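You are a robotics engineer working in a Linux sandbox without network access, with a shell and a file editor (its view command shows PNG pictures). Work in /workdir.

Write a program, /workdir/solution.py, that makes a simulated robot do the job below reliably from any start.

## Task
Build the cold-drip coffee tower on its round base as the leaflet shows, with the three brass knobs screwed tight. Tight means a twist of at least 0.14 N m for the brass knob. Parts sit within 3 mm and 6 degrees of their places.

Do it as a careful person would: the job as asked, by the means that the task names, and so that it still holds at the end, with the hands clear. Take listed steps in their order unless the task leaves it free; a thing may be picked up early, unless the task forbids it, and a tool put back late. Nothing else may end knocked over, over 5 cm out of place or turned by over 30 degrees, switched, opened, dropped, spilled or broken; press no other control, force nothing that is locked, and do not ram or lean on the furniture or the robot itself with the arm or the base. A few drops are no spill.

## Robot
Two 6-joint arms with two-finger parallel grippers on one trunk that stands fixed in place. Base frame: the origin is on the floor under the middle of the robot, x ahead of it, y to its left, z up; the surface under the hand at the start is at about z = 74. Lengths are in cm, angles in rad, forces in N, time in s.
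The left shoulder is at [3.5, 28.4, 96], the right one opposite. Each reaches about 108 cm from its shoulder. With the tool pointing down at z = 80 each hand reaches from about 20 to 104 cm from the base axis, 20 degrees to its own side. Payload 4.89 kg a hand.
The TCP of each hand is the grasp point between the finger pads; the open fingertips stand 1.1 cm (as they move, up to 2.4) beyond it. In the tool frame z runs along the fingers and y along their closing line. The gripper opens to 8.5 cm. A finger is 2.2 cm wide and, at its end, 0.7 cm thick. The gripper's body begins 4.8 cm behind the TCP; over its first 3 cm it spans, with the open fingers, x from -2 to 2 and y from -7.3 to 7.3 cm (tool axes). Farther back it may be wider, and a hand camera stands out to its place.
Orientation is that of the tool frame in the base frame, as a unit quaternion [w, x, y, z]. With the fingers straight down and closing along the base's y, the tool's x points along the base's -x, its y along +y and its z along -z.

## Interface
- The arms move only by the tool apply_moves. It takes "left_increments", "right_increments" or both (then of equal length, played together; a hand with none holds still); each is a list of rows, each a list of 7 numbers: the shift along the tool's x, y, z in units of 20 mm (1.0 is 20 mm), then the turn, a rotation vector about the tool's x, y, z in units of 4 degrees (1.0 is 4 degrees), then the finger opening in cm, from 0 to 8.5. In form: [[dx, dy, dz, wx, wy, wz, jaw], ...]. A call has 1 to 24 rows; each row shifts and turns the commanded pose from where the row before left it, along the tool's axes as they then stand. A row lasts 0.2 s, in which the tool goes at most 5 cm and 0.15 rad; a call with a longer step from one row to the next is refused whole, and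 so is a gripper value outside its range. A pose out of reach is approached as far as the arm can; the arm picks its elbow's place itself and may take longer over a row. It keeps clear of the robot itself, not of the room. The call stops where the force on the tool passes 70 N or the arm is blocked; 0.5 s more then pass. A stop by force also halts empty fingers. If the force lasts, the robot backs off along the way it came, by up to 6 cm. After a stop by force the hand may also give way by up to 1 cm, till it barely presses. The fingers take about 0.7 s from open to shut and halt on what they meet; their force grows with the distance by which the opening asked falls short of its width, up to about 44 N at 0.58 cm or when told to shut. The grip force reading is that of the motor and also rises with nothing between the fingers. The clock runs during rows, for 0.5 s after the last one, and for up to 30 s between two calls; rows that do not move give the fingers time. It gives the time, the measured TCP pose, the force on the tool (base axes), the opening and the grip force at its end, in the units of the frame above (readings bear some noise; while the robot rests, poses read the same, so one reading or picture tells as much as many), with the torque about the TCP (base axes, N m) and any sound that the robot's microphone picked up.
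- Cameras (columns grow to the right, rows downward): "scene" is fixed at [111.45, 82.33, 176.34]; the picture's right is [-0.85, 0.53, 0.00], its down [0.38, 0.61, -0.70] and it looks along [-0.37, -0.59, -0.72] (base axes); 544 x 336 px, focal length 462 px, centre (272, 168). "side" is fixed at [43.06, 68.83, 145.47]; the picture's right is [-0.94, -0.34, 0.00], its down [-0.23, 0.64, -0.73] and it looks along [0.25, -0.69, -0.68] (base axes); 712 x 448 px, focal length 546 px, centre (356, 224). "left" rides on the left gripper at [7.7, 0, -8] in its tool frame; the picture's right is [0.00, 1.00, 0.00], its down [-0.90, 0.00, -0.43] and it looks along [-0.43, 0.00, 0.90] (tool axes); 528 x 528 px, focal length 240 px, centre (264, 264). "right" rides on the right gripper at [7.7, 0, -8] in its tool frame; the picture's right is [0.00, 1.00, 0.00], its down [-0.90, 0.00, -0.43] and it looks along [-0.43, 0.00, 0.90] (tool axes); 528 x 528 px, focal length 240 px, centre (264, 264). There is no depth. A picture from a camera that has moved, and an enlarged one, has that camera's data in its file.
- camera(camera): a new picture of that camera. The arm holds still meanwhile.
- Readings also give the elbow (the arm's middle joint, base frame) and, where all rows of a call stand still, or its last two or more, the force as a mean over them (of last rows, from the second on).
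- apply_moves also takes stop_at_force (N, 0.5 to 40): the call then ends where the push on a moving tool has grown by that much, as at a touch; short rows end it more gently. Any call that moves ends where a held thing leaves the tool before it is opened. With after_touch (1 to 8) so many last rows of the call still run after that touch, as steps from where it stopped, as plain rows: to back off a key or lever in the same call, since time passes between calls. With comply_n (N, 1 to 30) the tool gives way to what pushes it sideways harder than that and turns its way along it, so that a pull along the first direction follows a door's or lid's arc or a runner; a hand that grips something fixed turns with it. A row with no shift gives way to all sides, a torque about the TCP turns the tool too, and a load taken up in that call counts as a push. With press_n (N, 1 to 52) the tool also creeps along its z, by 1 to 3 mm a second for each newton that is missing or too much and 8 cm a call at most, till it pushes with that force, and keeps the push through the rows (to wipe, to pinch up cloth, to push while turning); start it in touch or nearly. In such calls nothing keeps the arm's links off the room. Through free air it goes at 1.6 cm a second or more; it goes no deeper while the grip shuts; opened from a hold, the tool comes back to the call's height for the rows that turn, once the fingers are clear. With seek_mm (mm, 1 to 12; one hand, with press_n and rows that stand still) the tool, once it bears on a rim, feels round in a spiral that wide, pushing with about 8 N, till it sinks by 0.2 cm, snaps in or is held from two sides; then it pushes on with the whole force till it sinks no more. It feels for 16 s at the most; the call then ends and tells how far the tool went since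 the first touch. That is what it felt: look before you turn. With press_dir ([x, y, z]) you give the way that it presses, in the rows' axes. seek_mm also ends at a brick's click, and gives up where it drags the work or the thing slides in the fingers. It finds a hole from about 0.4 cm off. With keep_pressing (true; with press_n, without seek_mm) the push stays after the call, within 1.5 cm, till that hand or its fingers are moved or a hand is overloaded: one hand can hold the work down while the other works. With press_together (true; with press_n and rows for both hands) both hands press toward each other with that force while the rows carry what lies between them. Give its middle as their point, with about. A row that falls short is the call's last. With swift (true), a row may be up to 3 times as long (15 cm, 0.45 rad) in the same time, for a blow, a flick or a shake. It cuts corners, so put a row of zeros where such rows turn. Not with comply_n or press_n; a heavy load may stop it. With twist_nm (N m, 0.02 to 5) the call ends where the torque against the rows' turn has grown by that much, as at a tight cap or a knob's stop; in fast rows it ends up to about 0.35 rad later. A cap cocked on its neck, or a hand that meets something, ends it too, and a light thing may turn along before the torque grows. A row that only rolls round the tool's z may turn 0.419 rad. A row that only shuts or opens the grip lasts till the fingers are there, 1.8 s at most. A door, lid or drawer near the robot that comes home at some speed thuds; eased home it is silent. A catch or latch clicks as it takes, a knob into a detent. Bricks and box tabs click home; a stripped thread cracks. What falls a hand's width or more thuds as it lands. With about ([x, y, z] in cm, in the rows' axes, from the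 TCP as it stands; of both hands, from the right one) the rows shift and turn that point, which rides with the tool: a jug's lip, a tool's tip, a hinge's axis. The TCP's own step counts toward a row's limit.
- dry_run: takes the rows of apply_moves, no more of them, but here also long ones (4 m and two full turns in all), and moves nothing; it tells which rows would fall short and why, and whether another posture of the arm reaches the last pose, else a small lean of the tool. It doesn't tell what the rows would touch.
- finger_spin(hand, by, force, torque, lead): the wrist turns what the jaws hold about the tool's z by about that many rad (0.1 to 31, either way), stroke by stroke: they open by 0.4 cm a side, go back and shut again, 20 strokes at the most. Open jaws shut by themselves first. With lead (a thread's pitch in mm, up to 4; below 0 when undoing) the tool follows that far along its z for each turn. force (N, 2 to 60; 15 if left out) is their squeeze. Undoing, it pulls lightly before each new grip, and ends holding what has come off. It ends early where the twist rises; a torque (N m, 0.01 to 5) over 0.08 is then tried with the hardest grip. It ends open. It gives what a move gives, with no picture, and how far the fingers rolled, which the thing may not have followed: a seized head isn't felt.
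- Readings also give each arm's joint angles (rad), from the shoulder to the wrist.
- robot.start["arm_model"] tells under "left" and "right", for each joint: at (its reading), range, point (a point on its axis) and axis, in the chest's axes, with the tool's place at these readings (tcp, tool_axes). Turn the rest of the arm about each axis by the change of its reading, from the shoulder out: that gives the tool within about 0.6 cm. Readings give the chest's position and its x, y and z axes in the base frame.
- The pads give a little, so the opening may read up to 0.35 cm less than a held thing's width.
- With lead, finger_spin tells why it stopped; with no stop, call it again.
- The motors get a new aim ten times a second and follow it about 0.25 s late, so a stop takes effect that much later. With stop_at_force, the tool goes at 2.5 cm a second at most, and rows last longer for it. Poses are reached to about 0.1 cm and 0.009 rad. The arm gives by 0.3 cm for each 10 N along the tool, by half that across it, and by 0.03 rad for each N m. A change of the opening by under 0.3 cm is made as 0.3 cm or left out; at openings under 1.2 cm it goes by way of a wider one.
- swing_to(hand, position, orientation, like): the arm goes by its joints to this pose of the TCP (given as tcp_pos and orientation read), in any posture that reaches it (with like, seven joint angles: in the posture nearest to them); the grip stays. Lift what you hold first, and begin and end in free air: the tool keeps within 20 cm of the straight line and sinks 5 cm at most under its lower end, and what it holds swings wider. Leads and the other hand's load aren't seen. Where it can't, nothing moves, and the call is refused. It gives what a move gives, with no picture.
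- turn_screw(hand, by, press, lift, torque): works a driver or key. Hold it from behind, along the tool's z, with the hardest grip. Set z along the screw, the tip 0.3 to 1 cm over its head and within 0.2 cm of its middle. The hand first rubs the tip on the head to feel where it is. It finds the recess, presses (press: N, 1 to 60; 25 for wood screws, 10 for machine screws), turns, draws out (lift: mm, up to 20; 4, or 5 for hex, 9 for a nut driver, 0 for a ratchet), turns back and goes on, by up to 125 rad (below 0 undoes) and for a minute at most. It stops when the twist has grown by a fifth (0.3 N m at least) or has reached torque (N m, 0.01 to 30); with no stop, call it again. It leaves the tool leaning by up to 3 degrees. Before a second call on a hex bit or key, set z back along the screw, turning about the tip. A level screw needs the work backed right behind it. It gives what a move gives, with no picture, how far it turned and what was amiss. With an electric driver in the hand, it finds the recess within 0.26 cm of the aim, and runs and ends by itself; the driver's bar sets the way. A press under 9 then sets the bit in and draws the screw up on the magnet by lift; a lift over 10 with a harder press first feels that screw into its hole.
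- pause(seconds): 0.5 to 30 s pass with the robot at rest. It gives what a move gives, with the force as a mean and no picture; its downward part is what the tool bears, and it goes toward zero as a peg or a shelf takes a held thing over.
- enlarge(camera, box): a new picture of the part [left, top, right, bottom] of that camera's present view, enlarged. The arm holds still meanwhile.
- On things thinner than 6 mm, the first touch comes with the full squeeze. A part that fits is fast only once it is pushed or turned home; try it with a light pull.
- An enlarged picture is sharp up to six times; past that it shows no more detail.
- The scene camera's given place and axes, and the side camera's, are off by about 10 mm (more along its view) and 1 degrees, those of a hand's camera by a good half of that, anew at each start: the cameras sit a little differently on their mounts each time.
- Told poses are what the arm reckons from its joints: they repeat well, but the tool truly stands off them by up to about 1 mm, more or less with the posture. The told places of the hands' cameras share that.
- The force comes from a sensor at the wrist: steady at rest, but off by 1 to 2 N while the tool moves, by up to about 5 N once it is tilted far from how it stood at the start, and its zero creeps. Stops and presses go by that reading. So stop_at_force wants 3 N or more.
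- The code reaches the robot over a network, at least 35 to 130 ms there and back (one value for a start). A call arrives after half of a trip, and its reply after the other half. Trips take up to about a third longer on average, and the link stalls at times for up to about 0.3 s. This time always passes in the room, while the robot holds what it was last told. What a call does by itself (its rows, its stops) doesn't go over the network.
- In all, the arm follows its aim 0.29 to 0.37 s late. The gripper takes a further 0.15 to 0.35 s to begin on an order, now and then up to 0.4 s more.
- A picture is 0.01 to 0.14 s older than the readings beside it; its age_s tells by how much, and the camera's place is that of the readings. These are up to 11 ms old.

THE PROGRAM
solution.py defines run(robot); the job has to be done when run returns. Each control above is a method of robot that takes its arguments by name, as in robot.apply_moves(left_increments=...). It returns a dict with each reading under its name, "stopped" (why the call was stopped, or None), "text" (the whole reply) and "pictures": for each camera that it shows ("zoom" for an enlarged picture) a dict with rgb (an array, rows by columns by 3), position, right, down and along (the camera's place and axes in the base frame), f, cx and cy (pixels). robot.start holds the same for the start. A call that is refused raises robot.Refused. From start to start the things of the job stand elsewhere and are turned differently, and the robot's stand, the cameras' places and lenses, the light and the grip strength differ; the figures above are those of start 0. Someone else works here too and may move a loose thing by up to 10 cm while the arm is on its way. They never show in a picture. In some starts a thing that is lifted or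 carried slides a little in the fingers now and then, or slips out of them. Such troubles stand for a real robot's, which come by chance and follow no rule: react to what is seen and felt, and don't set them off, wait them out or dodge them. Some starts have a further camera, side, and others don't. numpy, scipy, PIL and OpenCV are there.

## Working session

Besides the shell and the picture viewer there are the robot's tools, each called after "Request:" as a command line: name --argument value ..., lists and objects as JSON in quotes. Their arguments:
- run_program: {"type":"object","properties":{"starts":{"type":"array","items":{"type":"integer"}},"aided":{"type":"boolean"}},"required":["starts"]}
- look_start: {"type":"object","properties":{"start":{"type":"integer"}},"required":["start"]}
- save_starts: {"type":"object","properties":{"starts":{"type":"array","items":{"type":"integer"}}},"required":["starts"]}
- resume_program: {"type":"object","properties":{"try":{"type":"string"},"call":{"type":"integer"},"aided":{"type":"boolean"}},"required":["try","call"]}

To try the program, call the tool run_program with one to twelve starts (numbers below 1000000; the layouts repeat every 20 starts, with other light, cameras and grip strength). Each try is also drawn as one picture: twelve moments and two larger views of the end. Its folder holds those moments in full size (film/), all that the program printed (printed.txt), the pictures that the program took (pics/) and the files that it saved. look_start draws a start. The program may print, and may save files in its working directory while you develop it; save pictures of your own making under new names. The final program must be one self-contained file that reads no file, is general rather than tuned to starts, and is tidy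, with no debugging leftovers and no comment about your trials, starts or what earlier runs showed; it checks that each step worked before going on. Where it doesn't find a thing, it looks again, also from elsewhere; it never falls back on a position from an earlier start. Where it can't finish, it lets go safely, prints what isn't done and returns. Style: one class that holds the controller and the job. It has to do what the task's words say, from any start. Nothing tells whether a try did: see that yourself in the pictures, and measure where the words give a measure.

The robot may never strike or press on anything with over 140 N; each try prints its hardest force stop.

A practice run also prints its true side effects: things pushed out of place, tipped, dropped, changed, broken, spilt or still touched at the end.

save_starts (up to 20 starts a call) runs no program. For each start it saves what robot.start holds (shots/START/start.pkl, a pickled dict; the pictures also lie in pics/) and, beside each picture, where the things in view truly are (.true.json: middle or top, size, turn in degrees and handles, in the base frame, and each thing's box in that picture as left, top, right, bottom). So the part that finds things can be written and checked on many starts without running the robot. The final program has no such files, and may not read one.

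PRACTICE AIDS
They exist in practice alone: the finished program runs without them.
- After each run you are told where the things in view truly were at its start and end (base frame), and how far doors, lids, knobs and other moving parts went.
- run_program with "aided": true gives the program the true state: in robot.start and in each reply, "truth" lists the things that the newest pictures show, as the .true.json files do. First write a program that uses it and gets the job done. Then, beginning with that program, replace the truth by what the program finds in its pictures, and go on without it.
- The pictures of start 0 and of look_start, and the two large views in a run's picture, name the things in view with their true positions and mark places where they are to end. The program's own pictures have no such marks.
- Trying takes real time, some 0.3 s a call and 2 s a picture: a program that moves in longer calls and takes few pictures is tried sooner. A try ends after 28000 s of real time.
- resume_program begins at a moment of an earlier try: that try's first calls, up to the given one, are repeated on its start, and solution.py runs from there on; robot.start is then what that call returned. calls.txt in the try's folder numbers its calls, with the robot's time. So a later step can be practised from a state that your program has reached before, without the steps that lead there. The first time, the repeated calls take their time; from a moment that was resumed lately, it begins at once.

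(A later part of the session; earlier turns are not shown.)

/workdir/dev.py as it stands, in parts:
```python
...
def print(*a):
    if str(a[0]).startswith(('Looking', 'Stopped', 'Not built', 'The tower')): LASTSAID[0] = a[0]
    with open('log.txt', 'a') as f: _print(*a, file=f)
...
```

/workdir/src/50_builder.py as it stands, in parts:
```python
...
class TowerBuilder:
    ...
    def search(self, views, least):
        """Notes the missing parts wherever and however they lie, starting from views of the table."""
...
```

```bash
cd /workdir && sed -n 440,650p src/50_builder.py
```

```text
            views.append(self.look(hand, ball_round(base.pose[:3, 3], 18)))
            pose, trust = fit(views[-1:], base.form, base.pose, STANDING, screens=without(self.things(), base))
            if trust > 0.55 and norm((pose - base.pose)[:3, 3]) < 0.5:
                return
        for trust, pose in sightings_of(views, "base", level_grid(base.pose[:2, 3], (12, 12)), TABLE, 2)[:1]:
            moves = [upright([*pose[:2, 3], TABLE], yaw) @ inverse(base.pose) for yaw in socket_angles(180)]
            move = max(moves, key=lambda move: sum(edge_equations(view, part.form, move @ part.pose, 0.2)[3].sum()
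                                                   for part in self.built() if symmetry(part.form) for view in views))
            for part in self.built() if trust > SURE else ():
                part.pose = move @ part.pose

    def sight(self, hand, part, step):
        """Views of a part and its supports from both hands, made to agree on the supports."""
        supports = named(self.built(), step.support, step.guide)
        views = [self.look_at(h, [part, *supports], 1.2) for h in (hand, OTHER[hand])]
        for glass in [support for support in supports if support.form.glass and self.held[hand]]:
            glass.pose = fit_sideways(views[0], glass, IN_TOWER, REACHES[2:5], without(self.built(part), glass))[0]
        fit_jointly(*views, [standing(support) for support in supports], self.built(part))
        if np.mean([support.trust for support in supports]) < SURE:
            raise RuntimeError(f"the {step.support} is not where it stood")
        return views, supports

    def measure(self, hand, step, widely):
        """Finds how the held part sits in the fingers, and where its supports stand."""
        part, tool, tower = self.held[hand], self.tool(hand), self.built()
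        part.pose = tool @ part.in_tool
        views, supports = self.sight(hand, part, step)
        pads = tool @ pose_of((tip_length(self.gap(hand)) - HOLDS[part.name].depth) * Z)
        prior = (0.3, 0.06, 0.3, 0.02, 0.03, 0.03) if part.form.sockets else (0.3, 0.06, 0.3, 0.005, 0.03, 0.005)
        if widely:
            clear = [view for view in views if len(seen_edges(view, part.form, part.pose, tower)[0]) > 15]
            poses = [fit(clear, part.form, pose, prior, (0.25, 0.15, 0.1), pads, tower)[0]
                     for pose in (part.pose, *slid_poses(clear, part, pads, tower, 3))]
            part.pose = best_matched(clear, part.form, poses, tower)
            if part.form.sockets:
                part.pose = fit_shelf(views, part.form, part.pose, tower)[0]
        fit_jointly(*views, [(part, prior, pads), *map(standing, supports)], [*tower, part], (0.2, 0.15, 0.1, 0.1))
        part.in_tool = inverse(tool) @ part.pose
        if part.trust < SURE:
            raise RuntimeError(f"the {part.name} has slid too far in the fingers")

    def check(self, hand, part, step):
        """Looks at a part that stands in the tower, and notes it as built in, as loose, or as missing."""
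        views, supports = self.sight(hand, part, step)
        if part.form.sockets:
            part.pose = fit_shelf(views, part.form, part.pose, self.built())[0]
        fit_jointly(*views, [(part, LOOSE, pose_of(middle_of(part))), *map(standing, supports)], self.built(part))
        part.trust, seat = own_share(views, part, self.built(), self.built()), seat_on(self.tower, step)
        error = inverse(seat) @ part.pose
        if part.trust > SURE and norm(error[:2, 3]) < step.play and abs(error[2, 3]) < 0.28 and not is_cocked(part):
            if part.name != "valve stem":
                yaw = yaw_of(seat) + wrap(yaw_of(error), 2 * np.pi / max(symmetry(part.form), 1))
                part.pose = upright(part.pose[:3, 3], yaw)
            self.tower[step.number] = part
        elif part.trust > SURE:
            self.loose.append(part)

    def inspect(self):
        """Checks each part that stands free on the highest floor of the tower."""
        floor = max(number for number, part in self.tower.items() if part.form.sockets)
        for step in STEPS[floor + 1:]:
            held_down = step.name == "knob" or step.name == "coaster" and named(self.built(), "carafe")
            if step.number in self.tower and not held_down:
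                for hand in HANDS:
                    self.watch(hand, self.tower[floor].pose[2, 3] + 10)
                part = self.tower.pop(step.number)
                if named(self.built(), step.support):
                    self.check("right", part, step)
                else:
                    self.loose.append(part)

    def confirm(self):
        """Makes sure that the parts on the highest floor of the tower are still in their places."""
        count = len(self.tower)
        self.inspect()
        if len(self.tower) < count:
            raise RuntimeError(f"the {self.steps_left()[0].name} has left its place")

    # ------------------------------------------------------------ planning

    def plan(self, part, goals, rise, things, grip_sets, margin=0.25):
        """Chooses a hand, a grip and one of goals, reached from rise above it, for a part; None if none will do."""
        goals, width, best = np.array(goals), HOLDS[part.name].width, Record(grade=-np.inf)
        for grips, hand in product(grip_sets, HANDS):
            if best.grade > 15.7 - grips.costs.min():
                break
            watcher = arm_balls(OTHER[hand], self.watch_pose(OTHER[hand], goals[0, 2, 3]), WIDE_OPEN)
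            around, tools = (without(things, part), watcher), part.pose @ grips.grips
            picks = grades(hand, tools, hover_height(part, tools), (width, grips.opening), *around, margin)
            picks -= 2 * grips.costs
            for failed in self.failed_grips:
                picks -= 8 * (norm(norm(tools - failed)[:, :3]) < 1.5)
            good = 0
            for index in np.argsort(-picks)[:min(np.isfinite(picks).sum(), 40)]:
                ends = goals @ grips.grips[index]
                hover = hover_height(part_at(part.name, goals[0]), ends[0])
                places = grades(hand, ends, rise if hover < 7 else hover, (width, width + 1.0), *around, 0.15)
                places += 2.5 * np.abs(ends[:, :3, int(part.name != "knob")] @ radial(WATCH_YAW[OTHER[hand]]))
                grade = (picks[index] + places.max()) / 2
                if grade > best.grade:
                    best = Record(grade=grade, hand=hand, part=part, grip=grips.grips[index],
                                  opening=grips.opening, goal=goals[places.argmax()])
                good += np.isfinite(grade)
                if good == (6 if symmetry(part.form) else 1):
                    break
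        return best if np.isfinite(best.grade) else None

    def plan_step(self, part, step, margin=0.25):
        """The plan for a part as that of a step, with things as they will stand by then."""
        tower, tops = built_up(self.tower, step), top_grips(part.name)
        things = [*tower.values(), *named(self.loose, *(later.name for later in STEPS[step.number:])), *self.rack]
        goals = ways_round(part.form, seat_on(tower, step))
        if has_fallen(part):
            choices = [slant_grips(part.name)] * (in_rack(part.name) + (part.name == "long post"))
        else:
            choices = (tops[:1], tops[1:2]) if part.name == "knob" else (tops,)
        for grip_sets in choices:
            plan = self.plan(part, goals, carry_height(step), things, grip_sets, margin)
            if plan:
                return plan
            if has_fallen(part) and part.name in EITHER_WAY_UP:
                part.pose = end_for_end(part)
        return None

    def best_goal(self, hand, rise, *goal_sets):
        """The best goal for the held part as it now sits in the fingers, from the first set that has one."""
        part = self.held[hand]
        gaps, around = HOLDS[part.name].width + np.arange(2), (self.things(), self.balls(OTHER[hand]))
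        for goals in filter(None, goal_sets):
            marks = grades(hand, goals @ inverse(part.in_tool), rise, gaps, *around, 0.0)
            if np.isfinite(marks.max()):
                return goals[marks.argmax()]
        raise RuntimeError(f"the {part.name} sits badly in the fingers")

    def free_spots(self, part):
        """Places on the bare table, well away from everything, where a part could be put; the best first."""
        grid, radius = self.whole_table(), max(part.form.radius, has_fallen(part) * part.form.height / 2)
        score = 1 - 30 * ring_mean(self.clutter, 0, radius + 1.5) - 2 * ring_mean(self.clutter, 0, 14)
        score -= 0.006 * norm((grid - middle_of(part))[..., :2]) + (np.abs(grid[..., 1] - self.middle) > 50)
        for thing in self.things():
            apart = norm((grid - middle_of(thing))[..., :2]) - spread_of(thing) - radius
            score -= (apart < 2.5) + 0.02 * np.maximum(8 - apart, 0)
        return [place + TABLE * Z for place in peaks(score, grid, 16, 6.0)]

    def goals_for(self, part):
        """Sets of poses in which to put a part on the table: upright and at hand for its step, if a grip allows
        that; or leaning so that it drops upright; or lying so that the next grip can right it; or as it is."""
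        name, form, spots = part.name, part.form, self.free_spots(part)

        def uprights(places):
            return [upright(place + 0.3 * Z, yaw) for place, yaw in product(places, socket_angles(18))]

        def can_be_righted(pose):
            if in_rack(name):
                return self.plan_step(part_at(name, pose), named(self.steps_left(), name)[0], 0.7)
            return self.plan(part_at(name, pose), uprights(spots), 3.0, self.things(), slant_grips(name), 0.7)

        def lying(lean, suits=lambda pose: True):
            poses = (resting(form, turn(Z * yaw) @ turn(Y * lean), spot)
                     for spot, yaw in product(spots[:6], socket_angles(12)))
            return [way for pose in poses if suits(pose) for way in ways_round(form, pose)]

        if not in_rack(name):
            handy = (spot for spot in spots if self.plan_step(part_at(name, upright(spot)), last_step_for(name), 1.0))
            while few := list(islice(handy, 3)):
                yield uprights(few)
            if lean_of(part.pose) > 2.2:
                yield lying(1.3)
        if has_fallen(part):
            yield lying(np.pi / 2, can_be_righted)
            yield lying(np.pi if lean_of(part.pose) > 2.2 else np.pi / 2)

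    def plan_drag(self, part):
        """Chooses a hand, the pose that puts its fingertips on a lying part, and a clear way to draw that."""
        others, best = without(self.things(), part), Record(grade=-np.inf)
        top = (part.pose + end_for_end(part))[:3, 3] / 2 + HOLDS[part.name].width / 2 * Z
        bodies = np.vstack([body_of(thing) for thing in others])
        tools = np.array([pose_of(top, tool_axes(yaw, tilt)) @ pose_of((-1.1 * np.sign(tilt), 0, -tip_length(0)))
                          for yaw, tilt in product(socket_angles(18), np.arange(-3, 4) / 4)])
        for shift in 10 * radial(bearing(part.pose[:3, 2]) + socket_angles(12 if part.form.squares else 2)):
            *way, end = (part_at(part.name, shifted(part.pose, share * shift)) for share in np.linspace(0.2, 1, 5))
            if any(overlaps(moved, others) for moved in (*way, end)):
                continue
            room = min(cdist(body_of(end)[:, :2], bodies[:, :2]).min(), 6.0)
            room -= 20 * self.clutter[norm((self.whole_table() - middle_of(end))[..., :2]) < spread_of(end)].mean()
            for hand in HANDS:
                watcher = arm_balls(OTHER[hand], self.watch_pose(OTHER[hand], TABLE), WIDE_OPEN)
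                marks = room + np.min([grades(hand, pose_of(share * shift) @ tools, 3.0, (0, 0), others, watcher, 0.25)
                                       for share in np.linspace(0, 1, 4)], 0)
                if marks.max() > best.grade:
                    best = Record(grade=marks.max(), hand=hand, tool=tools[marks.argmax()], shift=shift)
        return best if np.isfinite(best.grade) else None

    def relocate(self, part):
        """Moves a loose part to a free place, and rights it as far as it can; tells whether it found a way."""
        for goals in () if self.on_stud(part) else self.goals_for(part):
            plan = goals and self.plan(part, goals, 3.0, self.things(), top_grips(part.name) + slant_grips(part.name))
            if plan:
                self.watch(OTHER[plan.hand], TABLE)
                self.pick(plan)
                self.lift(plan.hand)
                self.set_down(plan.hand, plan.goal)
                return True
        return self.drag(part)

    def make_room(self):
        """Moves aside each part that lies on the tower, or that the tower would put out of reach, before its turn."""
        for part in sorted(self.loose, key=lambda part: -part.pose[2, 3]):
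            near = norm((part.pose - self.tower[0].pose)[:2, 3]) < part.form.radius + 22
            if part.name != self.steps_left()[0].name and (
                    self.over_tower(middle_of(part))
```

```bash
cd /workdir && cat src/10_head.py src/20_shapes.py; cat t125.py; cat dev.py; cat /tmp/o.py
```

```text
"""Builds the cold-drip coffee tower in the order of its leaflet.

Lengths are in cm and angles in rad. A pose is a 4 x 4 matrix. A part's own frame has its
origin in the middle of its underside and its z along its axis.
"""
from functools import cache
from itertools import chain, islice, product, zip_longest
from types import SimpleNamespace as Record

import cv2
import numpy as np
from scipy.spatial.distance import cdist
from scipy.spatial.transform import Rotation

X, Y, Z = np.eye(3)
HANDS = ("left", "right")
OTHER = {"left": "right", "right": "left"}


def without(things, *parts):
    return [thing for thing in things if not any(thing is part for part in parts)]


# ---------------------------------------------------------------- poses

def turn(vector):
    return Rotation.from_rotvec(vector).as_matrix()


def turn_vector(matrix):
    return Rotation.from_matrix(matrix[:3, :3]).as_rotvec()


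def pose_of(place=(0, 0, 0), axes=np.eye(3)):
    pose = np.eye(4)
    pose[:3, :3], pose[:3, 3] = axes, place
    return pose


def upright(place, yaw=0.0):
    return pose_of(place, turn(Z * yaw))


def shifted(pose, shift):
    return pose_of(pose[:3, 3] + shift, pose[:3, :3])


def inverse(pose):
    return pose_of(-pose[:3, 3] @ pose[:3, :3], pose[:3, :3].T)


def carry(pose, points):
    return np.asarray(points, float) @ pose[:3, :3].T + pose[:3, 3]


def norm(vectors):
    return np.linalg.norm(vectors, axis=-1)


def unit(vectors):
    return vectors / np.maximum(norm(vectors), 1e-9)[..., None]


def wrap(angle, period=2 * np.pi):
    return (angle + period / 2) % period - period / 2


def bearing(vector):
    return np.arctan2(vector[1], vector[0])


def radial(angles):
    angles = np.asarray(angles, float)
    return np.stack([np.cos(angles), np.sin(angles), 0 * angles], -1)


def ball_round(middle, radius):
    return middle + radius * np.vstack([np.eye(3), -np.eye(3)])


def yaw_of(pose):
    return bearing(pose[:3, 0])


def lean_of(pose):
    return np.arccos(np.clip(pose[2, 2], -1, 1))


def through(points, places, weights=None):
    """The upright pose that takes points as near as can be to places."""
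    points, places = np.asarray(points, float), np.asarray(places, float)
    start, end = np.average(points, 0, weights), np.average(places, 0, weights)
    spokes = ((places - end) @ (1, 1j, 0)) * ((points - start) @ (1, -1j, 0))
    return upright(end, np.angle(np.average(spokes, 0, weights))) @ pose_of(-start)

# ---------------------------------------------------------------- the parts

SOCKET_RADIUS = 6.2     # of the circle on which the square sockets lie
SOCKET_HALF = 0.64
EDGE_STEP = 0.2         # between the points that sample an edge


def circle_edge(radius, z):
    angles = np.linspace(0, 2 * np.pi, int(np.clip(2 * np.pi * radius / EDGE_STEP, 16, 120)), False)
    return np.hstack([radius * radial(angles) + z * Z, radial(angles + np.pi / 2)])


def straight_edge(start, end):
    count = int(np.clip(norm(end - start) / EDGE_STEP, 3, 30))
    points = start + np.linspace(0, 1, count + 2)[1:-1, None] * (end - start)
    return np.hstack([points, np.tile(unit(end - start), (count, 1))])


def square_corners(half, middle, yaw=0.0):
    return middle + half * np.sqrt(2) * radial(yaw + np.pi / 4 + np.arange(4) * np.pi / 2)


def square_edge(half, middle, yaw=0.0):
    corners = square_corners(half, middle, yaw)
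    return np.vstack([straight_edge(corners[i - 1], corners[i]) for i in range(4)])


def socket_angles(count):
    return np.arange(count) * 2 * np.pi / count


def shape(rounds=(), squares=(), bores=(), cones=(), sockets=0, dome=0.0, glass=False, tint=(0, 0, 0)):
    """A part made of round and square pieces and bores, each (radius or half width, from z, to z).

    A cone also has its radius at the top. tint is how the part differs from the table in brightness,
    redness and yellowness. The result has the part's edges, and points all over it as its body.
    """
    flanks = [(*piece, piece[0]) for piece in rounds] + list(cones)
    height = max(piece[2] for piece in (*flanks, *squares))
    circles = {circle for low, bottom, top, high in flanks for circle in ((low, bottom), (high, top))}
    edges = [circle_edge(*circle) for circle in sorted(circles)] + [circle_edge(r, top) for r, _, top in bores]
    for half, bottom, top in squares:
        edges += [square_edge(half, bottom * Z), square_edge(half, top * Z)]
        edges += [straight_edge(c + bottom * Z, c + top * Z) for c in square_corners(half, 0 * Z)]
    edges += [square_edge(SOCKET_HALF, SOCKET_RADIUS * radial(a) + height * Z, a) for a in socket_angles(sockets)]
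    radius = max([piece[0] for piece in rounds] + [piece[0] * np.sqrt(2) for piece in squares])
    edges = np.vstack(edges)
    rings = [r * radial(socket_angles(12)) + z * Z for r, bottom, top in rounds for z in np.arange(bottom, top, 1.5)]
    body = np.vstack([edges[::4, :3], *rings, np.linspace(0, height + dome, 12)[:, None] * Z])
    return Record(rounds=rounds, squares=squares, bores=bores, flanks=flanks, sockets=sockets, dome=dome,
                  glass=glass, edges=edges, body=body, height=height + dome, radius=radius, tint=np.array(tint))


WOOD, GLASS, BRASS = (-0.6, 0.45, 0.05), (-0.05, -0.17, -0.2), (-0.3, 0.06, 0.55)
SHAPES = {
    "base": shape([(8.8, 0, 2.4)], bores=[(2.97, 2.0, 2.4)], sockets=3, tint=WOOD),
    "coaster": shape([(2.91, 0, 1.2)], tint=(0.0, 0.1, 0.08)),
    "carafe": shape([(2.89, 0, 7.3)], bores=[(2.58, 0.4, 7.3)], glass=True, tint=GLASS),
    "funnel": shape([(2.5, 0, 0.8), (2.86, 0.8, 1.85)], tint=(-0.8, -0.25, -0.5)),
    "long post": shape(squares=[(0.6, 0, 1.1), (0.97, 1.1, 13.62), (0.6, 13.62, 14.6)], tint=WOOD),
    "middle shelf": shape([(7.97, 0, 1.38)], bores=[(2.37, 0, 1.38)], sockets=6, tint=WOOD),
    "brew cylinder": shape([(2.29, 0, 8.5), (2.9, 3.55, 4.1)], bores=[(1.99, 0.4, 8.5)], glass=True, tint=GLASS),
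    "basket": shape([(1.9, 0.2, 5.6), (2.5, 5.6, 6.7)], bores=[(1.85, 5.4, 6.7)], tint=(0.2, -0.28, -0.55)),
    "shower disk": shape([(1.74, 0, 0.75), (2.5, 0.75, 1.58)], tint=(0.5, -0.2, -0.38)),
    "short post": shape([(0.3, 11.6, 13.05)], [(0.6, 0, 1.1), (0.97, 1.1, 10.6), (0.6, 10.6, 11.55)], tint=WOOD),
    "top shelf": shape([(7.97, 0, 1.38)], bores=[(2.37, 0, 1.38)], sockets=3, tint=WOOD),
    "knob": shape([(1.03, 0, 1.28), (0.31, 0, 0.5)], dome=1.03, tint=BRASS),
    "flask": shape([(2.29, 0, 2.15), (2.89, 2.15, 10.0)], bores=[(2.57, 2.4, 10.0), (0.44, 0.4, 3.97)],
                   cones=[(0.89, 0.4, 3.92, 0.89)], glass=True, tint=GLASS),
    "valve stem": shape([(0.39, 0.6, 10.8), (0.59, 10.8, 12.7)], cones=[(0.1, 0, 0.6, 0.39), (0.59, 12.7, 13.2, 0.42)],
                        tint=BRASS),
    "flask lid": shape([(2.49, 0, 0.8), (2.87, 0.8, 1.85)], bores=[(0.69, 0, 1.85)], tint=WOOD),
    "rack": shape(squares=[(5.55, 0, 3.0)]),
}
RACK = [(name, (u, v, 1.9)) for name, v in (("long post", -3), ("short post", 3)) for u in (-6, 0, 6)]
RACK.append(("valve stem", (10.4, 0, 0.7)))
RACK_BLOCKS = (-3.75, 6.6)      # where along the rack the two blocks lie that stand for its body
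EITHER_WAY_UP = ("coaster", "long post", "middle shelf", "top shelf")


def part_at(name, pose, trust=1.0):
    return Record(name=name, form=SHAPES[name], pose=pose, trust=trust)


def middle_of(part):
    return carry(part.pose, part.form.height / 2 * Z)


def body_of(part):
    return carry(part.pose, part.form.body)


def place_under(part):
    return np.append(middle_of(part)[:2], body_of(part)[:, 2].min())


def spread_of(part):
    """How far a part extends from its middle, seen from above."""
    return norm((body_of(part) - middle_of(part))[:, :2]).max()


def gap_between(part, other):
    return cdist(body_of(part), body_of(other)).min()


def surest(sightings):
    return max(sightings, key=lambda part: part.trust)


def end_for_end(part):
    """The pose of a part turned over about the middle of its longest piece."""
    _, bottom, top = max((*part.form.rounds, *part.form.squares), key=lambda piece: piece[2] - piece[1])
    return part.pose @ pose_of((bottom + top) * Z, turn(np.pi * X))


def resting(form, axes, place):
    """The pose in which a part with these axes has its middle over a place and its lowest point level with it."""
    return pose_of(place - np.append(form.height / 2 * axes[:2, 2], (form.body @ axes[2]).min()), axes)


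def depth_in(form, points):
    """How deep points, in the part's frame, lie inside it; negative outside."""
    z, round_r, square_r = points[..., 2], norm(points[..., :2]), np.abs(points[..., :2]).max(-1)
    depth = np.full(z.shape, -np.inf)
    for pieces, r in ((form.rounds, round_r), (form.squares, square_r)):
        for size, bottom, top in pieces:
            depth = np.maximum(depth, np.minimum(size - r, np.minimum(z - bottom, top - z)))
    if form.dome:
        depth = np.maximum(depth, form.dome - norm(points - (form.height - form.dome) * Z))
    for size, bottom, _ in form.bores:
        depth = np.minimum(depth, np.maximum(round_r - size, bottom - z if bottom else -np.inf))
    return depth


def outline(form, eye):
    """The edges (points and directions) that an eye sees of a part, all in the part's frame."""
    edges = [form.edges]
    for low, bottom, top, high in form.flanks:
        if norm(eye[:2]) > 1.1 * low:
            for side in radial(bearing(eye) + np.array([-1, 1]) * np.arccos(low / norm(eye[:2]))):
                edges.append(straight_edge(low * side + bottom * Z, high * side + top * Z))
    if form.dome:
        middle = (form.height - form.dome) * Z
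        sight = unit(eye - middle)
        across = unit(np.cross(Z, sight))
        axes = np.array([across, np.cross(sight, across), sight])
        arc = circle_edge(form.dome, 0)
        arc = arc[arc[:, 1] > 0]
        edges.append(np.hstack([arc[:, :3] @ axes + middle, arc[:, 3:] @ axes]))
    edges = np.vstack(edges)
    if not form.glass:
        edges = edges[depth_in(form, sight_lines(edges[:, :3], eye)).max(1) < 0.01]
    return edges[:, :3], edges[:, 3:]


def sight_lines(points, eye):
    distances = np.concatenate([np.geomspace(0.06, 3, 16), np.arange(3.8, 24, 0.8)])
    return points[:, None] + np.minimum(distances, norm(eye - points)[:, None])[..., None] * unit(eye - points)[:, None]

from off import *
import sys
run=sys.argv[1]; L,S=load(run)
lid=flask=None; last=None
for e in L:
    if e[0]=='fit' and e[2]=='flask lid' and len(e[1])==2: lid=inverse(e[1][0]['tool'])@e[4][0]; h=e[1][0]['hand']
    if e[0]=='fit' and e[2]=='flask': flask=e[4][0]
    if e[0]=='fit' and e[2]=='valve stem': stem=e[4][0]
    if e[0]=='call' and lid is not None and e[3].get('stop_at_force')==5.0:
        r=e[4]; p=tool_of(r,h)@lid; d=(p-flask)[:3,3]
        print(e[1],'off',(d[:2]*10).round(1),'h %.2f'%(d[2]-9.2),'lean',np.degrees(p[:2,2]).round(1),'flask',flask[:2,3].round(2),'stem',np.degrees(stem[:2,2]).round(1),r[h+'_ft_force'],r[h+'_moment'],'STOP' if r['stopped'] else '')


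# ================= development only
import pickle, time, traceback, base64, zlib
np.set_printoptions(precision=2, suppress=True, linewidth=200)
LOG = []; STATES = {}
_print = print
LASTSAID = ['']
def print(*a):
    if str(a[0]).startswith(('Looking', 'Stopped', 'Not built', 'The tower')): LASTSAID[0] = a[0]
    with open('log.txt', 'a') as f: _print(*a, file=f)
class Spy:
    def __init__(s, robot):
        s.r, s.start, s.n, s.Refused = robot, robot.start, 0, robot.Refused
        if 'left_orientation' not in s.start: s.start = pickle.loads(zlib.decompress(base64.b64decode(STATE[1])))['reading']
    def __getattr__(s, name):
        def f(**kw):
            t0 = time.time(); r = getattr(s.r, name)(**kw); s.n += 1; r['real'] = time.time() - t0
            h = kw.get('hand') or ('left' if 'left_increments' in kw else 'right')
            LOG.append(('call', s.n, name, kw, {k: v for k, v in r.items() if k != 'pictures'}))
            extra = [l for l in r['text'].split('\n') if not any(l.startswith(p) for p in ('t:', 'left_', 'right_', 'chest', 'left joints', 'right joints'))]
            if name == 'dry_run':
                if 'every row' not in r['text']: print('   #%d DRY %s' % (s.n, r['text'][:12] + r['text'][r['text'].find('('):][:90]))
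            elif name not in ('enlarge', 'camera') and (r['stopped'] or extra or name != 'apply_moves' or 'press_n' in kw):
                print('   #%d %s %s z%.2f F%s gap%.2f %s %s' % (s.n, name[:6], {k: v for k, v in kw.items() if 'incr' not in k and k != 'press_dir'}, r[h + '_tcp_pos'][2], r[h + '_ft_force'], r[h + '_finger_gap'], (r['stopped'] or '')[:18], ' | '.join(e for e in extra if 'changed by as much' not in e)[:400]))
            return r
        return f
_fit = fit
def fit(views, form, pose, prior, *a, **k):
    out = _fit(views, form, pose, prior, *a, **k)
    if QUIET[0] == 0 and views:
        name = next((n for n in SHAPES if SHAPES[n] is form), '?')
        LOG.append(('fit', [dict((x, y) for x, y in vars(v).items() if x != 'image') for v in views], name, pose, out, prior, a, k.get('frame'), [(t.name, t.pose) for t in k.get('screens', ())]))
        d = out[0] @ inverse(pose)
        print('      fit %s %s q%.2f d%s r%s' % (name, [v.n for v in views], out[1], (out[0][:3, 3] - pose[:3, 3]) * 10, np.degrees(turn_vector(d)).round(1)))
    return out
_fs = fit_shelf
def fit_shelf(views, form, pose, screens):
    QUIET[0] += 1; out = _fs(views, form, pose, screens); QUIET[0] -= 1
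    fit(views, form, out[0], FIXED, (0.1,), screens=screens); return out
_fw = fit_sideways
def fit_sideways(view, part, prior, reaches, screens):
    QUIET[0] += 1; out = _fw(view, part, prior, reaches, screens); QUIET[0] -= 1
    if reaches is REACHES:
        LOG.append(('fit', [dict((x, y) for x, y in vars(view).items() if x != 'image')], part.name, part.pose, out, prior, (), None, [(t.name, t.pose) for t in screens]))
    if reaches is REACHES or norm((out[0] - part.pose)[:2, 3]) > 0.2:
        print('      fit %s [%d] q%.2f d%s r%s' % (part.name, view.n, out[1], (out[0] - part.pose)[:3, 3] * 10, np.degrees(turn_vector(out[0] @ inverse(part.pose))).round(1)))
    return out
_fj = fit_jointly
def fit_jointly(own, side, unknowns, screens, *a):
    before = [u[0].pose for u in unknowns]; s0 = side.pose
    _fj(own, side, unknowns, screens, *a)
    for (p, prior, frame), b in zip(unknowns, before):
        LOG.append(('fit', [dict((x, y) for x, y in vars(v).items() if x != 'image') for v in (own, side)], p.name, b, (p.pose, p.trust), prior, a, frame, [(t.name, t.pose) for t in screens if t is not p]))
    p = unknowns[0][0]
    print('      joint %s [%d, %d] q%.2f d%s r%s' % (p.name, own.n, side.n, p.trust, (p.pose - before[0])[:3, 3] * 10, np.degrees(turn_vector(p.pose @ inverse(before[0]))).round(1)), ' '.join('%.2f' % u[0].trust for u in unknowns[1:]))
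QUIET = [0]; INSP = [0]; CATCH = [0]
def hush(name):
    f = getattr(TowerBuilder, name)
    def g(self, *a, **k):
        QUIET[0] += 1
        try: return f(self, *a, **k)
        finally: QUIET[0] -= 1
    setattr(TowerBuilder, name, g)
for _n in ('find_base', 'identify', 'read_layout', 'measure', 'find_tower', 'look_near'): hush(_n)
def say(p): return '%s mid%s axis%s q%.2f' % (p.name, middle_of(p).round(1), p.pose[:3, 2].round(2), p.trust)
class Dev(TowerBuilder):
    def look(self, *a, **k):
        v = TowerBuilder.look(self, *a, **k); v.n = self.robot.n
        LOG.append(('view', dict((x, y) for x, y in vars(v).items() if x != 'image')))
        return v
    def identify(self, views, grid):
        before = list(self.loose); d = TowerBuilder.identify(self, views, grid)
        print('identify', [v.n for v in views], ' '.join('%s%s%.2f' % (p.name[:5], p.pose[:2, 3].round(1), p.trust) for p in self.loose if not any(p is q for q in before)), 'MISSING', self.missing(), ' '.join('%s%s%.2f' % (p.name[:5], p.pose[:2, 3].round(), p.trust) for p in d[:3]))
        return d
    def views_of(self, *a):
        self.lastviews = TowerBuilder.views_of(self, *a); return self.lastviews
    def look_near(self, name, place, *a):
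        t = time.process_time(); p = TowerBuilder.look_near(self, name, place, *a); vs = vars(self).pop('lastviews')
        LOG.append(('fit', [dict((x, y) for x, y in vars(v).items() if x != 'image') for v in vs], p.name, p.pose, (p.pose, p.trust), None, place, None, [(t.name, t.pose) for t in self.things()]))
        print('  NEAR', place.round(1), [v.n for v in vs], say(p), 'cpu %.0f' % (time.process_time() - t)); return p
    def search(self, views, least):
        print('  SEARCH', [v.n for v in views], self.missing()); self.save(); before = list(self.loose)
        if time.time() - T0 > LIMIT: raise SystemError('last')
        TowerBuilder.search(self, views, least); print('  FOUND', [say(p) for p in without(self.loose, *before)])
    def calibrate(self, hand, *a):
        b = TowerBuilder.calibrate(self, hand, *a); print('calib', hand, b.pose[:3, 3], '%.2f' % b.trust); return b
    def relocate(self, part):
        self.save(); print('  RELOCATE at', self.robot.n, say(part)); ok = TowerBuilder.relocate(self, part)
        if not ok: print('  NO WAY')
        return ok
    def plan_drag(self, part):
        p = TowerBuilder.plan_drag(self, part)
        if p: print('  DRAG', p.hand, '%.1f' % p.grade, np.degrees(steering(p.hand, p.tool)[3:]).round(), p.shift)
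        return p
    def pick(self, p, *a):
        s = steering(p.hand, p.part.pose @ p.grip); e = steering(p.hand, p.goal @ p.grip)
        print('== %s #%d t%.0f cpu%.0f %s grade %.1f pick %s lean %s yaw %.0f goal %s axis %s lean %s yaw %.0f' % (p.part.name, self.robot.n, self.reading['t'], time.process_time(), p.hand, p.grade, s[:3].round(1), np.degrees(s[3:5]).round(), np.degrees(s[5]), p.goal[:3, 3].round(1), p.goal[:3, 2].round(1), np.degrees(e[3:5]).round(), np.degrees(e[5])))
        TowerBuilder.pick(self, p, *a)
    def inspect(self):
        INSP[0] = 1
        try: TowerBuilder.inspect(self)
        finally: INSP[0] = 0
    def check(self, hand, part, step):
        CATCH[0] *= INSP[0]; TowerBuilder.check(self, hand, part, step); e = inverse(seat_on(self.tower, step)) @ part.pose
        print('   %s %s q%.2f mm%s lean %.1f' % ('inspect' if INSP[0] else 'CHECK', part.name, part.trust, e[:3, 3] * 10, np.degrees(lean_of(e))), '' if step.number in self.tower else 'REJECTED')
    def take_stock(self):
        self.save(); print('STOCK at', self.robot.n, LASTSAID[0])
        for c in ('scene',): self.robot.camera(camera=c)
        if any(w in LASTSAID[0] for w in HALT):
            for c in ('left', 'right'): self.robot.camera(camera=c)
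            raise SystemError('halt ' + LASTSAID[0])
        TowerBuilder.take_stock(self)
    def measure(self, hand, step, widely):
        p = self.held[hand]; before = p.in_tool
        TowerBuilder.measure(self, hand, step, widely)
        d = p.in_tool @ inverse(before); c = (tip_length(self.gap(hand)) - HOLDS[p.name].depth) * Z
        shift, r = (carry(d, c) - c) * 10, np.degrees(turn_vector(d))
        print('    %s hand %s q%.2f mm%s r%s' % ('SLID' if norm(shift) > 2.5 or norm(r) > 2 else '    ', p.name, p.trust, shift.round(1), r.round(1)))
    def find_tower(self):
        b = self.tower[0].pose; TowerBuilder.find_tower(self); print('tower moved', (self.tower[0].pose - b)[:3, 3])
    def save(self):
        STATES[self.robot.n] = pickle.dumps({k: slim(v) for k, v in vars(self).items() if k not in ('robot', 'lastviews', 'reading', 'find_base')} | {'reading': {k: v for k, v in self.reading.items() if k != 'pictures'}})
    def advance(self, step):
        self.save()
        if step.number > LAST or time.time() - T0 > LIMIT: raise SystemError('last')
        TowerBuilder.advance(self, step)
    def travel(self, hand, goal, *a):
        p = self.held[hand]; n = self.steps_left()[0].number if self.tower and self.steps_left() else 0
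        if p and n in DROPS and STEPS[n].name == p.name: self.share = DROPS.pop(n)
        there = self.room(hand, goal, a[0] if a else self.jaw[hand])[0]
        if there < 0.1: print('   TIGHT goal %.2f' % there, hand, self.robot.n)
        TowerBuilder.travel(self, hand, goal, *a)
    def play(self, hand, poses, **o):
        if 'share' in vars(self):
            share = vars(self).pop('share'); rows = rows_through([*poses, poses[-1]], 0.0); k = int(share * len(rows)); p = self.held[hand]
            rows += [[0] * 7 for _ in range(max(k + 8 - len(rows), 0))]
            for r in rows[k:k + 3]: r[6] = min(HOLDS[p.name].width + 0.6, 8.5)
            print('FORCED DROP', p.name, 'row', k, 'of', len(rows), poses[min(k, len(poses) - 1)][:3, 3].round())
            for i in range(0, len(rows), 24): self.reading = self.robot.apply_moves(**{hand + '_increments': rows[i:i + 24]})
            self.aim[hand] = self.tool(hand); self.held[hand] = None
            raise RuntimeError(f"the {p.name} slipped out of the fingers")
        return TowerBuilder.play(self, hand, poses, **o)
    def feel_down(self, hand, *a):
        ok = TowerBuilder.feel_down(self, hand, *a); step = self.steps_left()[0]
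        if self.held[hand] and self.held[hand].name == step.name and self.over_tower((self.tool(hand) @ self.held[hand].in_tool)[:3, 3]):
            h = self.over_seat(hand, step); print('      over seat %.2f' % h, 'CAUGHT ' + step.name if not ok and h > step.home else '')
            CATCH[0] += not ok and h > step.home
            if CATCH[0] > 16: raise SystemError('too many catches')
        return ok
    def set_jaw(self, hand, o):
        TowerBuilder.set_jaw(self, hand, o)
        if o == 0: print('      gap %.2f F%s' % (self.gap(hand), self.reading[hand + '_ft_force']))
    def let_go(self, hand, part):
        if self.held[hand] and part.name == self.steps_left()[0].name: print('      release over seat %.2f' % self.over_seat(hand, self.steps_left()[0]))
        TowerBuilder.let_go(self, hand, part)
def slim(v):
    if isinstance(v, dict): return {k: slim(x) for k, x in v.items()}
    if isinstance(v, np.ndarray) and v.size > 9999: return v.astype(bool)
    if isinstance(v, list): return [slim(x) for x in v]
    if isinstance(v, Record) and hasattr(v, 'form'): return Record(**{**vars(v), 'form': None})
    return v
HALT = (); STATE = None; LAST = 99; DROPS = {}; T0 = time.time(); LIMIT = 8000
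def RESUME(b): pass
def SETUP(b): pass
def revive(b):
    if isinstance(b.tower, list):
        b.tower = dict(enumerate(b.tower)); vars(b).pop('lost', None); b.failed_grips = []; b.wary = False; old = True
    else: old = False
    b.clutter = None if b.clutter is None else b.clutter.astype(np.float32)
    for p in b.things() + [p for p in b.held.values() if p]: p.form = SHAPES[p.name]
    for part in b.loose if old else (): b.clutter[norm((b.whole_table() - middle_of(part))[..., :2]) < spread_of(part) + 1] = bool(part.form.sockets)
MANY = {}
def run(robot):
    global STATE, LAST
    if MANY: *STATE, LAST = MANY[min(MANY, key=lambda k: norm(np.subtract(k, [*robot.start['left_tcp_pos'], *robot.start['right_tcp_pos']])))]
    b = Dev(Spy(robot)); t = time.time()
    try:
        SETUP(b)
        if STATE:
            n, blob = STATE; b.robot.n = n
            vars(b).update(pickle.loads(zlib.decompress(base64.b64decode(blob)))); revive(b)
            b.find_base = lambda: None
            RESUME(b)
        b.run()
    except SystemError as e: print('ended:', e); _print('ended:', e)
    except Exception: print(traceback.format_exc()); _print(traceback.format_exc()[-150:])
    print('calls', b.robot.n, 'real %.0f s' % (time.time() - t), 'cpu %.0f' % time.process_time())
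    pickle.dump((LOG, STATES), open('log.pkl', 'wb'))
LIMIT = 10500
def SETUP(b):
    g = np.random.default_rng(int(abs(np.dot([*b.reading['left_tcp_pos'], *b.reading['right_tcp_pos']], [1, 7, 31, 101, 331, 997])) * 10))
    DROPS.update({int(n): round(g.uniform(0.1, 0.9), 2) for n in (g.integers(1, 8), g.integers(8, 15), g.integers(15, 21))}); print('drops', DROPS)
```

```bash
cd /workdir && ls runs | tail -30 | tr '\n' ' '; python3 t125.py 033_start445; python3 t125.py 033_start430; grep -n "STEPS = " -A 26 src/40_hand.py; grep -n "def step_of" -A 8 src/40_hand.py
```

```text
030_start434 030_start435 030_start436 030_start439 030_start441 031_start431 032_start437 032_start438 032_start440 032_start442 032_start443 032_start444 032_start445 032_start446 032_start447 032_start448 032_start449 032_start450 033_start427 033_start429 033_start430 033_start432 033_start433 033_start434 033_start435 033_start436 033_start439 033_start441 033_start445 033_start450 1111 off [-2.9 -0.6] h 3.37 lean [0.2 0.1] flask [58.16 -3.72] stem [-1.6 -0.5] [-0.5, -0.2, 0.3] [0.06, -0.08, 0.04] 
1112 off [-2.6 -0.9] h 1.50 lean [0.2 0.1] flask [58.16 -3.72] stem [-1.6 -0.5] [-0.5, -0.1, 0.3] [0.06, -0.08, 0.03] 
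1122 off [ 0.7 -0.2] h 0.64 lean [-0.1  0.5] flask [58.15 -3.71] stem [-0.1  0. ] [-0.2, -0.3, -0.1] [0.07, -0.04, 0.03] STOP
1136 off [-0.4 -0.3] h 0.52 lean [ 0.2 -0.2] flask [58.16 -3.7 ] stem [-0.2  0.1] [-1.0, 0.0, 1.0] [-0.01, -0.06, 0.03] STOP
1147 off [0.5 1.2] h 0.85 lean [-0.2  0.1] flask [58.16 -3.72] stem [0.8 0.7] [-0.2, -0.8, 0.8] [0.12, -0.05, 0.04] STOP
1152 off [-1.1  0.3] h 0.89 lean [ 0.  -0.4] flask [58.17 -3.69] stem [0.6 0.9] [-0.1, -0.4, 1.2] [0.05, -0.1, 0.04] STOP
1157 off [-1.1 -0.3] h 0.88 lean [ 0.2 -0.1] flask [58.14 -3.69] stem [-0.3  1.2] [-0.9, -0.6, 0.8] [0.12, -0.14, 0.04] STOP
1165 off [-0.6 -0.2] h 0.89 lean [-0.2  0.2] flask [58.13 -3.69] stem [-0.1  1.7] [-0.3, -0.1, 1.1] [0.09, -0.07, 0.04] STOP
1173 off [ 0.5 -0.9] h 0.71 lean [0.2 0.2] flask [58.15 -3.67] stem [0.3 1.8] [-0.8, -0.9, 1.8] [0.12, -0.09, 0.03] STOP
1184 off [1.2 0.2] h 0.89 lean [-0.3 -0.1] flask [58.19 -3.69] stem [0.2 1.1] [-0.7, -0.4, 1.5] [0.1, -0.1, 0.05] STOP
1192 off [ 0.2 -0.6] h 0.85 lean [ 0.2 -0.1] flask [58.17 -3.67] stem [0.8 1.1] [-1.2, -0.4, 0.8] [0.09, -0.14, 0.05] STOP
1200 off [-0.2  0. ] h 0.92 lean [0.1 0. ] flask [58.18 -3.69] stem [0.6 0.7] [-0.3, -0.9, -0.3] [0.08, -0.15, 0.04] STOP
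1207 off [-0.3  0.9] h 1.00 lean [-0.4 -0.3] flask [58.17 -3.69] stem [0.3 1. ] [-0.4, -0.9, 1.3] [0.14, -0.1, 0.04] STOP
1215 off [-0.1  0.2] h 0.97 lean [0.1 0.1] flask [58.16 -3.67] stem [0.  1.2] [-0.6, -0.5, 1.8] [0.12, -0.13, 0.05] STOP
1221 off [-1.  -0.4] h 0.95 lean [0.3 0.2] flask [58.16 -3.66] stem [-0.2  1.3] [-0.8, -0.6, 1.4] [0.11, -0.14, 0.05] STOP
1226 off [-0.2 -1.4] h 0.70 lean [-0.5 -0.1] flask [58.16 -3.66] stem [-0.6  0.8] [-1.8, -0.5, 0.9] [0.12, -0.15, 0.05] STOP
1233 off [ 0.3 -0.6] h 0.83 lean [0.1 0. ] flask [58.17 -3.68] stem [ 0.1 -0.1] [-0.8, 0.0, 1.5] [0.08, -0.1, 0.04] STOP
1241 off [ 1.4 -0.4] h 0.90 lean [0.1 0. ] flask [58.17 -3.67] stem [0.4 0. ] [-1.6, 0.2, 1.5] [0.1, -0.15, 0.06] STOP
1249 off [0.2 1.2] h 0.96 lean [-0.1 -0. ] flask [58.19 -3.69] stem [1.2 0.2] [-0.7, -0.9, 1.6] [0.17, -0.15, 0.04] STOP
980 off [-0.4 -3.8] h 3.39 lean [0.2 0. ] flask [61.  -7.6] stem [-0.2 -1.8] [0.8, -1.0, 0.2] [0.15, 0.09, 0.0] 
981 off [-1.1 -3.3] h 1.54 lean [0.2 0. ] flask [61.  -7.6] stem [-0.2 -1.8] [1.0, -0.3, 0.5] [0.06, 0.14, 0.01] 
988 off [ 0.6 -1. ] h 0.79 lean [0.1 0.1] flask [60.99 -7.56] stem [-0.2 -1.7] [1.3, -0.6, 1.7] [0.08, 0.17, -0.01] STOP
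996 off [-0.7  0.5] h 0.49 lean [0.1 0.2] flask [61.   -7.56] stem [ 0.2 -1.3] [0.6, -0.3, 1.2] [0.12, 0.13, 0.02] STOP
1007 off [-0.2  1.3] h 0.85 lean [-0.  -0.3] flask [61.02 -7.57] stem [ 0.5 -0.9] [0.7, -1.3, 1.2] [0.18, 0.09, 0.01] STOP
1015 off [-0.9 -0.3] h 0.83 lean [-0.   0.1] flask [61.   -7.56] stem [-0.2 -0.2] [1.9, 0.1, 1.1] [0.0, 0.17, 0.02] STOP
1020 off [-0.4 -0.9] h 0.85 lean [0.1 0.1] flask [61.01 -7.56] stem [-0.8 -0.2] [0.8, 0.0, 0.8] [0.01, 0.09, 0.01] STOP
1028 off [-0.1 -0.8] h 0.86 lean [-0.3 -0.2] flask [60.99 -7.57] stem [-0.4 -0.3] [2.0, -0.5, 1.5] [0.05, 0.24, 0.01] STOP
1036 off [-0.5  0.7] h 0.58 lean [0.3 0.1] flask [61.   -7.56] stem [-0.4 -1.2] [1.5, -0.1, 1.2] [0.09, 0.19, 0.03] STOP
1047 off [0.9 0.7] h 0.83 lean [-0.3 -0. ] flask [61.01 -7.56] stem [0.1 0. ] [1.0, -0.5, 0.3] [0.08, 0.14, 0.02] STOP
1055 off [-0.2  0.5] h 0.35 lean [ 0.2 -0.2] flask [61.   -7.58] stem [-0.1  0.2] [1.3, 0.0, -0.3] [0.02, 0.17, 0.04] 
1056 off [-0.3  0.8] h 0.13 lean [ 0.2 -0.2] flask [61.   -7.58] stem [-0.1  0.2] [2.1, -0.9, 1.3] [0.13, 0.24, 0.0] STOP
149:STEPS = [Record(number=number, **vars(step)) for number, step in enumerate([
150-    step_of("base", None, 0.0, []),
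151-    step_of("coaster", "base", 2.0, [0.4]),
152-    step_of("carafe", "base", 3.2, [0.1], home=0.6, play=0.27),
153-    step_of("funnel", "carafe", 6.5, [0.8]),
154-    *(step_of("long post", "base", 1.3, [1.1], angle) for angle in socket_angles(3)),
155-    step_of("middle shelf", "long post", 13.6, [1.1]),
156-    step_of("brew cylinder", "middle shelf", -2.17, [3.55]),
157-    step_of("basket", "brew cylinder", 3.0, [5.5]),
158-    step_of("shower disk", "basket", 5.97, [0.75]),
159-    *(step_of("short post", "middle shelf", 0.3, [1.1], angle + np.pi / 3) for angle in socket_angles(3)),
160-    step_of("top shelf", "short post", 10.6, [2.5, 1.0]),
161-    *(step_of("knob", "top shelf", 1.4, [1.05], angle, home=0.85) for angle in socket_angles(3)),
162-    step_of("flask", "top shelf", -0.75, [2.15]),
163-    step_of("valve stem", "flask", 0.4, [9.6, 3.5]),
164-    step_of("flask lid", "flask", 9.2, [4.4, 0.8], guide="valve stem"),
165-])]
166-
167-
168-def last_step_for(name):
169-    return [step for step in STEPS if step.name == name][-1]
170-
171-
172-def carry_height(step):
173-    """How far over its seat a part is brought in from the side."""
174-    return step.catches[0] + 2.0
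175-
141:def step_of(name, support, seat, catches, socket=None, home=0.25, guide=None, play=0.45):
142-    """A part goes with its foot at the height seat over its support's. On its way down it can catch at the
143-    heights catches over that seat, first on its guide if it has one. It is in when it is below the height home
144-    and no further aside than play."""
145-    return Record(name=name, support=support, seat=seat, catches=catches, socket=socket, home=home, guide=guide,
146-                  play=play)
147-
148-
149-STEPS = [Record(number=number, **vars(step)) for number, step in enumerate([
```

```bash
cd /workdir; grep -l "seek_mm" runs/*/log.txt runs/*/printed.txt 2>/dev/null | head; cat > t126.py <<'EOF'
import glob,re,collections
C=collections.defaultdict(list); N=collections.defaultdict(list)
for f in sorted(glob.glob('runs/03[0-3]_*/log.txt')+glob.glob('runs/02[6-9]_*/log.txt')):
    cur=[]
    for l in open(f):
        m=re.search(r'over seat ([-\d.]+) CAUGHT (.*)',l)
        if m: C[m[2].strip()].append(float(m[1])); cur.append(float(m[1]))
        m=re.search(r'CHECK (.*?) q',l)
        if m: N[m[1]].append(len(cur)); cur=[]
for k in N: print(k,len(N[k]),dict(sorted(collections.Counter(N[k]).items())),sorted(C[k]))
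EOF
python3 t126.py
```

```text
coaster 67 {0: 66, 1: 1} [0.34]
carafe 70 {0: 69, 12: 1} [0.29, 0.3, 0.31, 0.32, 0.32, 0.32, 0.33, 0.33, 0.33, 0.34, 0.34, 0.34]
funnel 67 {0: 67} [0.66, 0.67, 0.67, 0.67, 0.67, 0.67, 0.67, 0.68, 0.68, 0.69, 0.69, 0.69, 0.69, 0.7, 0.7, 0.7, 0.7]
long post 189 {0: 181, 1: 5, 2: 2, 4: 1} [0.7, 0.93, 0.97, 0.99, 0.99, 1.0, 1.02, 1.04, 1.07, 1.09, 1.11, 1.13, 1.15, 1.16, 1.19, 1.19, 1.19, 1.21, 1.23, 1.25, 1.27, 1.3, 1.31, 1.32, 1.32, 1.33, 1.37, 1.37, 1.37, 1.85]
middle shelf 61 {0: 61} []
brew cylinder 59 {0: 53, 1: 6} [3.24, 3.24, 3.26, 3.27, 3.28, 3.29]
basket 58 {0: 58} []
shower disk 58 {0: 58} []
short post 174 {0: 173, 1: 1} [0.96]
top shelf 56 {0: 55, 3: 1} [0.65, 0.78, 0.85, 1.0, 1.12, 1.13, 1.16, 1.17, 1.18, 1.18, 1.19, 1.2, 1.2, 1.21, 1.21, 1.21, 1.23, 1.23, 1.23, 1.25]
knob 167 {0: 155, 1: 9, 2: 2, 6: 1} [0.98, 1.0, 1.05, 1.07, 1.07, 1.09, 1.12, 1.12, 1.12, 1.12, 1.12, 1.12, 1.14, 1.15, 1.16, 1.16, 1.17, 1.17, 1.18]
flask 54 {0: 47, 1: 7} [1.74, 1.76, 1.76, 1.77, 1.78, 1.8, 1.84]
valve stem 53 {0: 53} []
flask lid 50 {0: 34, 1: 7, 3: 1, 4: 5, 5: 2, 8: 1} [0.26, 0.35, 0.42, 0.49, 0.52, 0.56, 0.58, 0.58, 0.58, 0.63, 0.63, 0.64, 0.66, 0.67, 0.67, 0.67, 0.67, 0.68, 0.68, 0.68, 0.69, 0.69, 0.69, 0.7, 0.71, 0.72, 0.73, 0.73, 0.73, 0.73, 0.74, 0.76, 0.76, 0.76, 0.76, 0.76, 0.77, 0.78, 0.78, 0.78, 0.78, 0.79, 0.79, 0.79, 0.81, 0.83, 0.83, 0.83, 0.85, 0.85, 0.85, 0.85, 0.86, 0.86, 0.88, 0.88, 0.89, 0.89, 0.89, 0.9, 0.92, 0.95, 0.96, 0.97, 1.0]
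```

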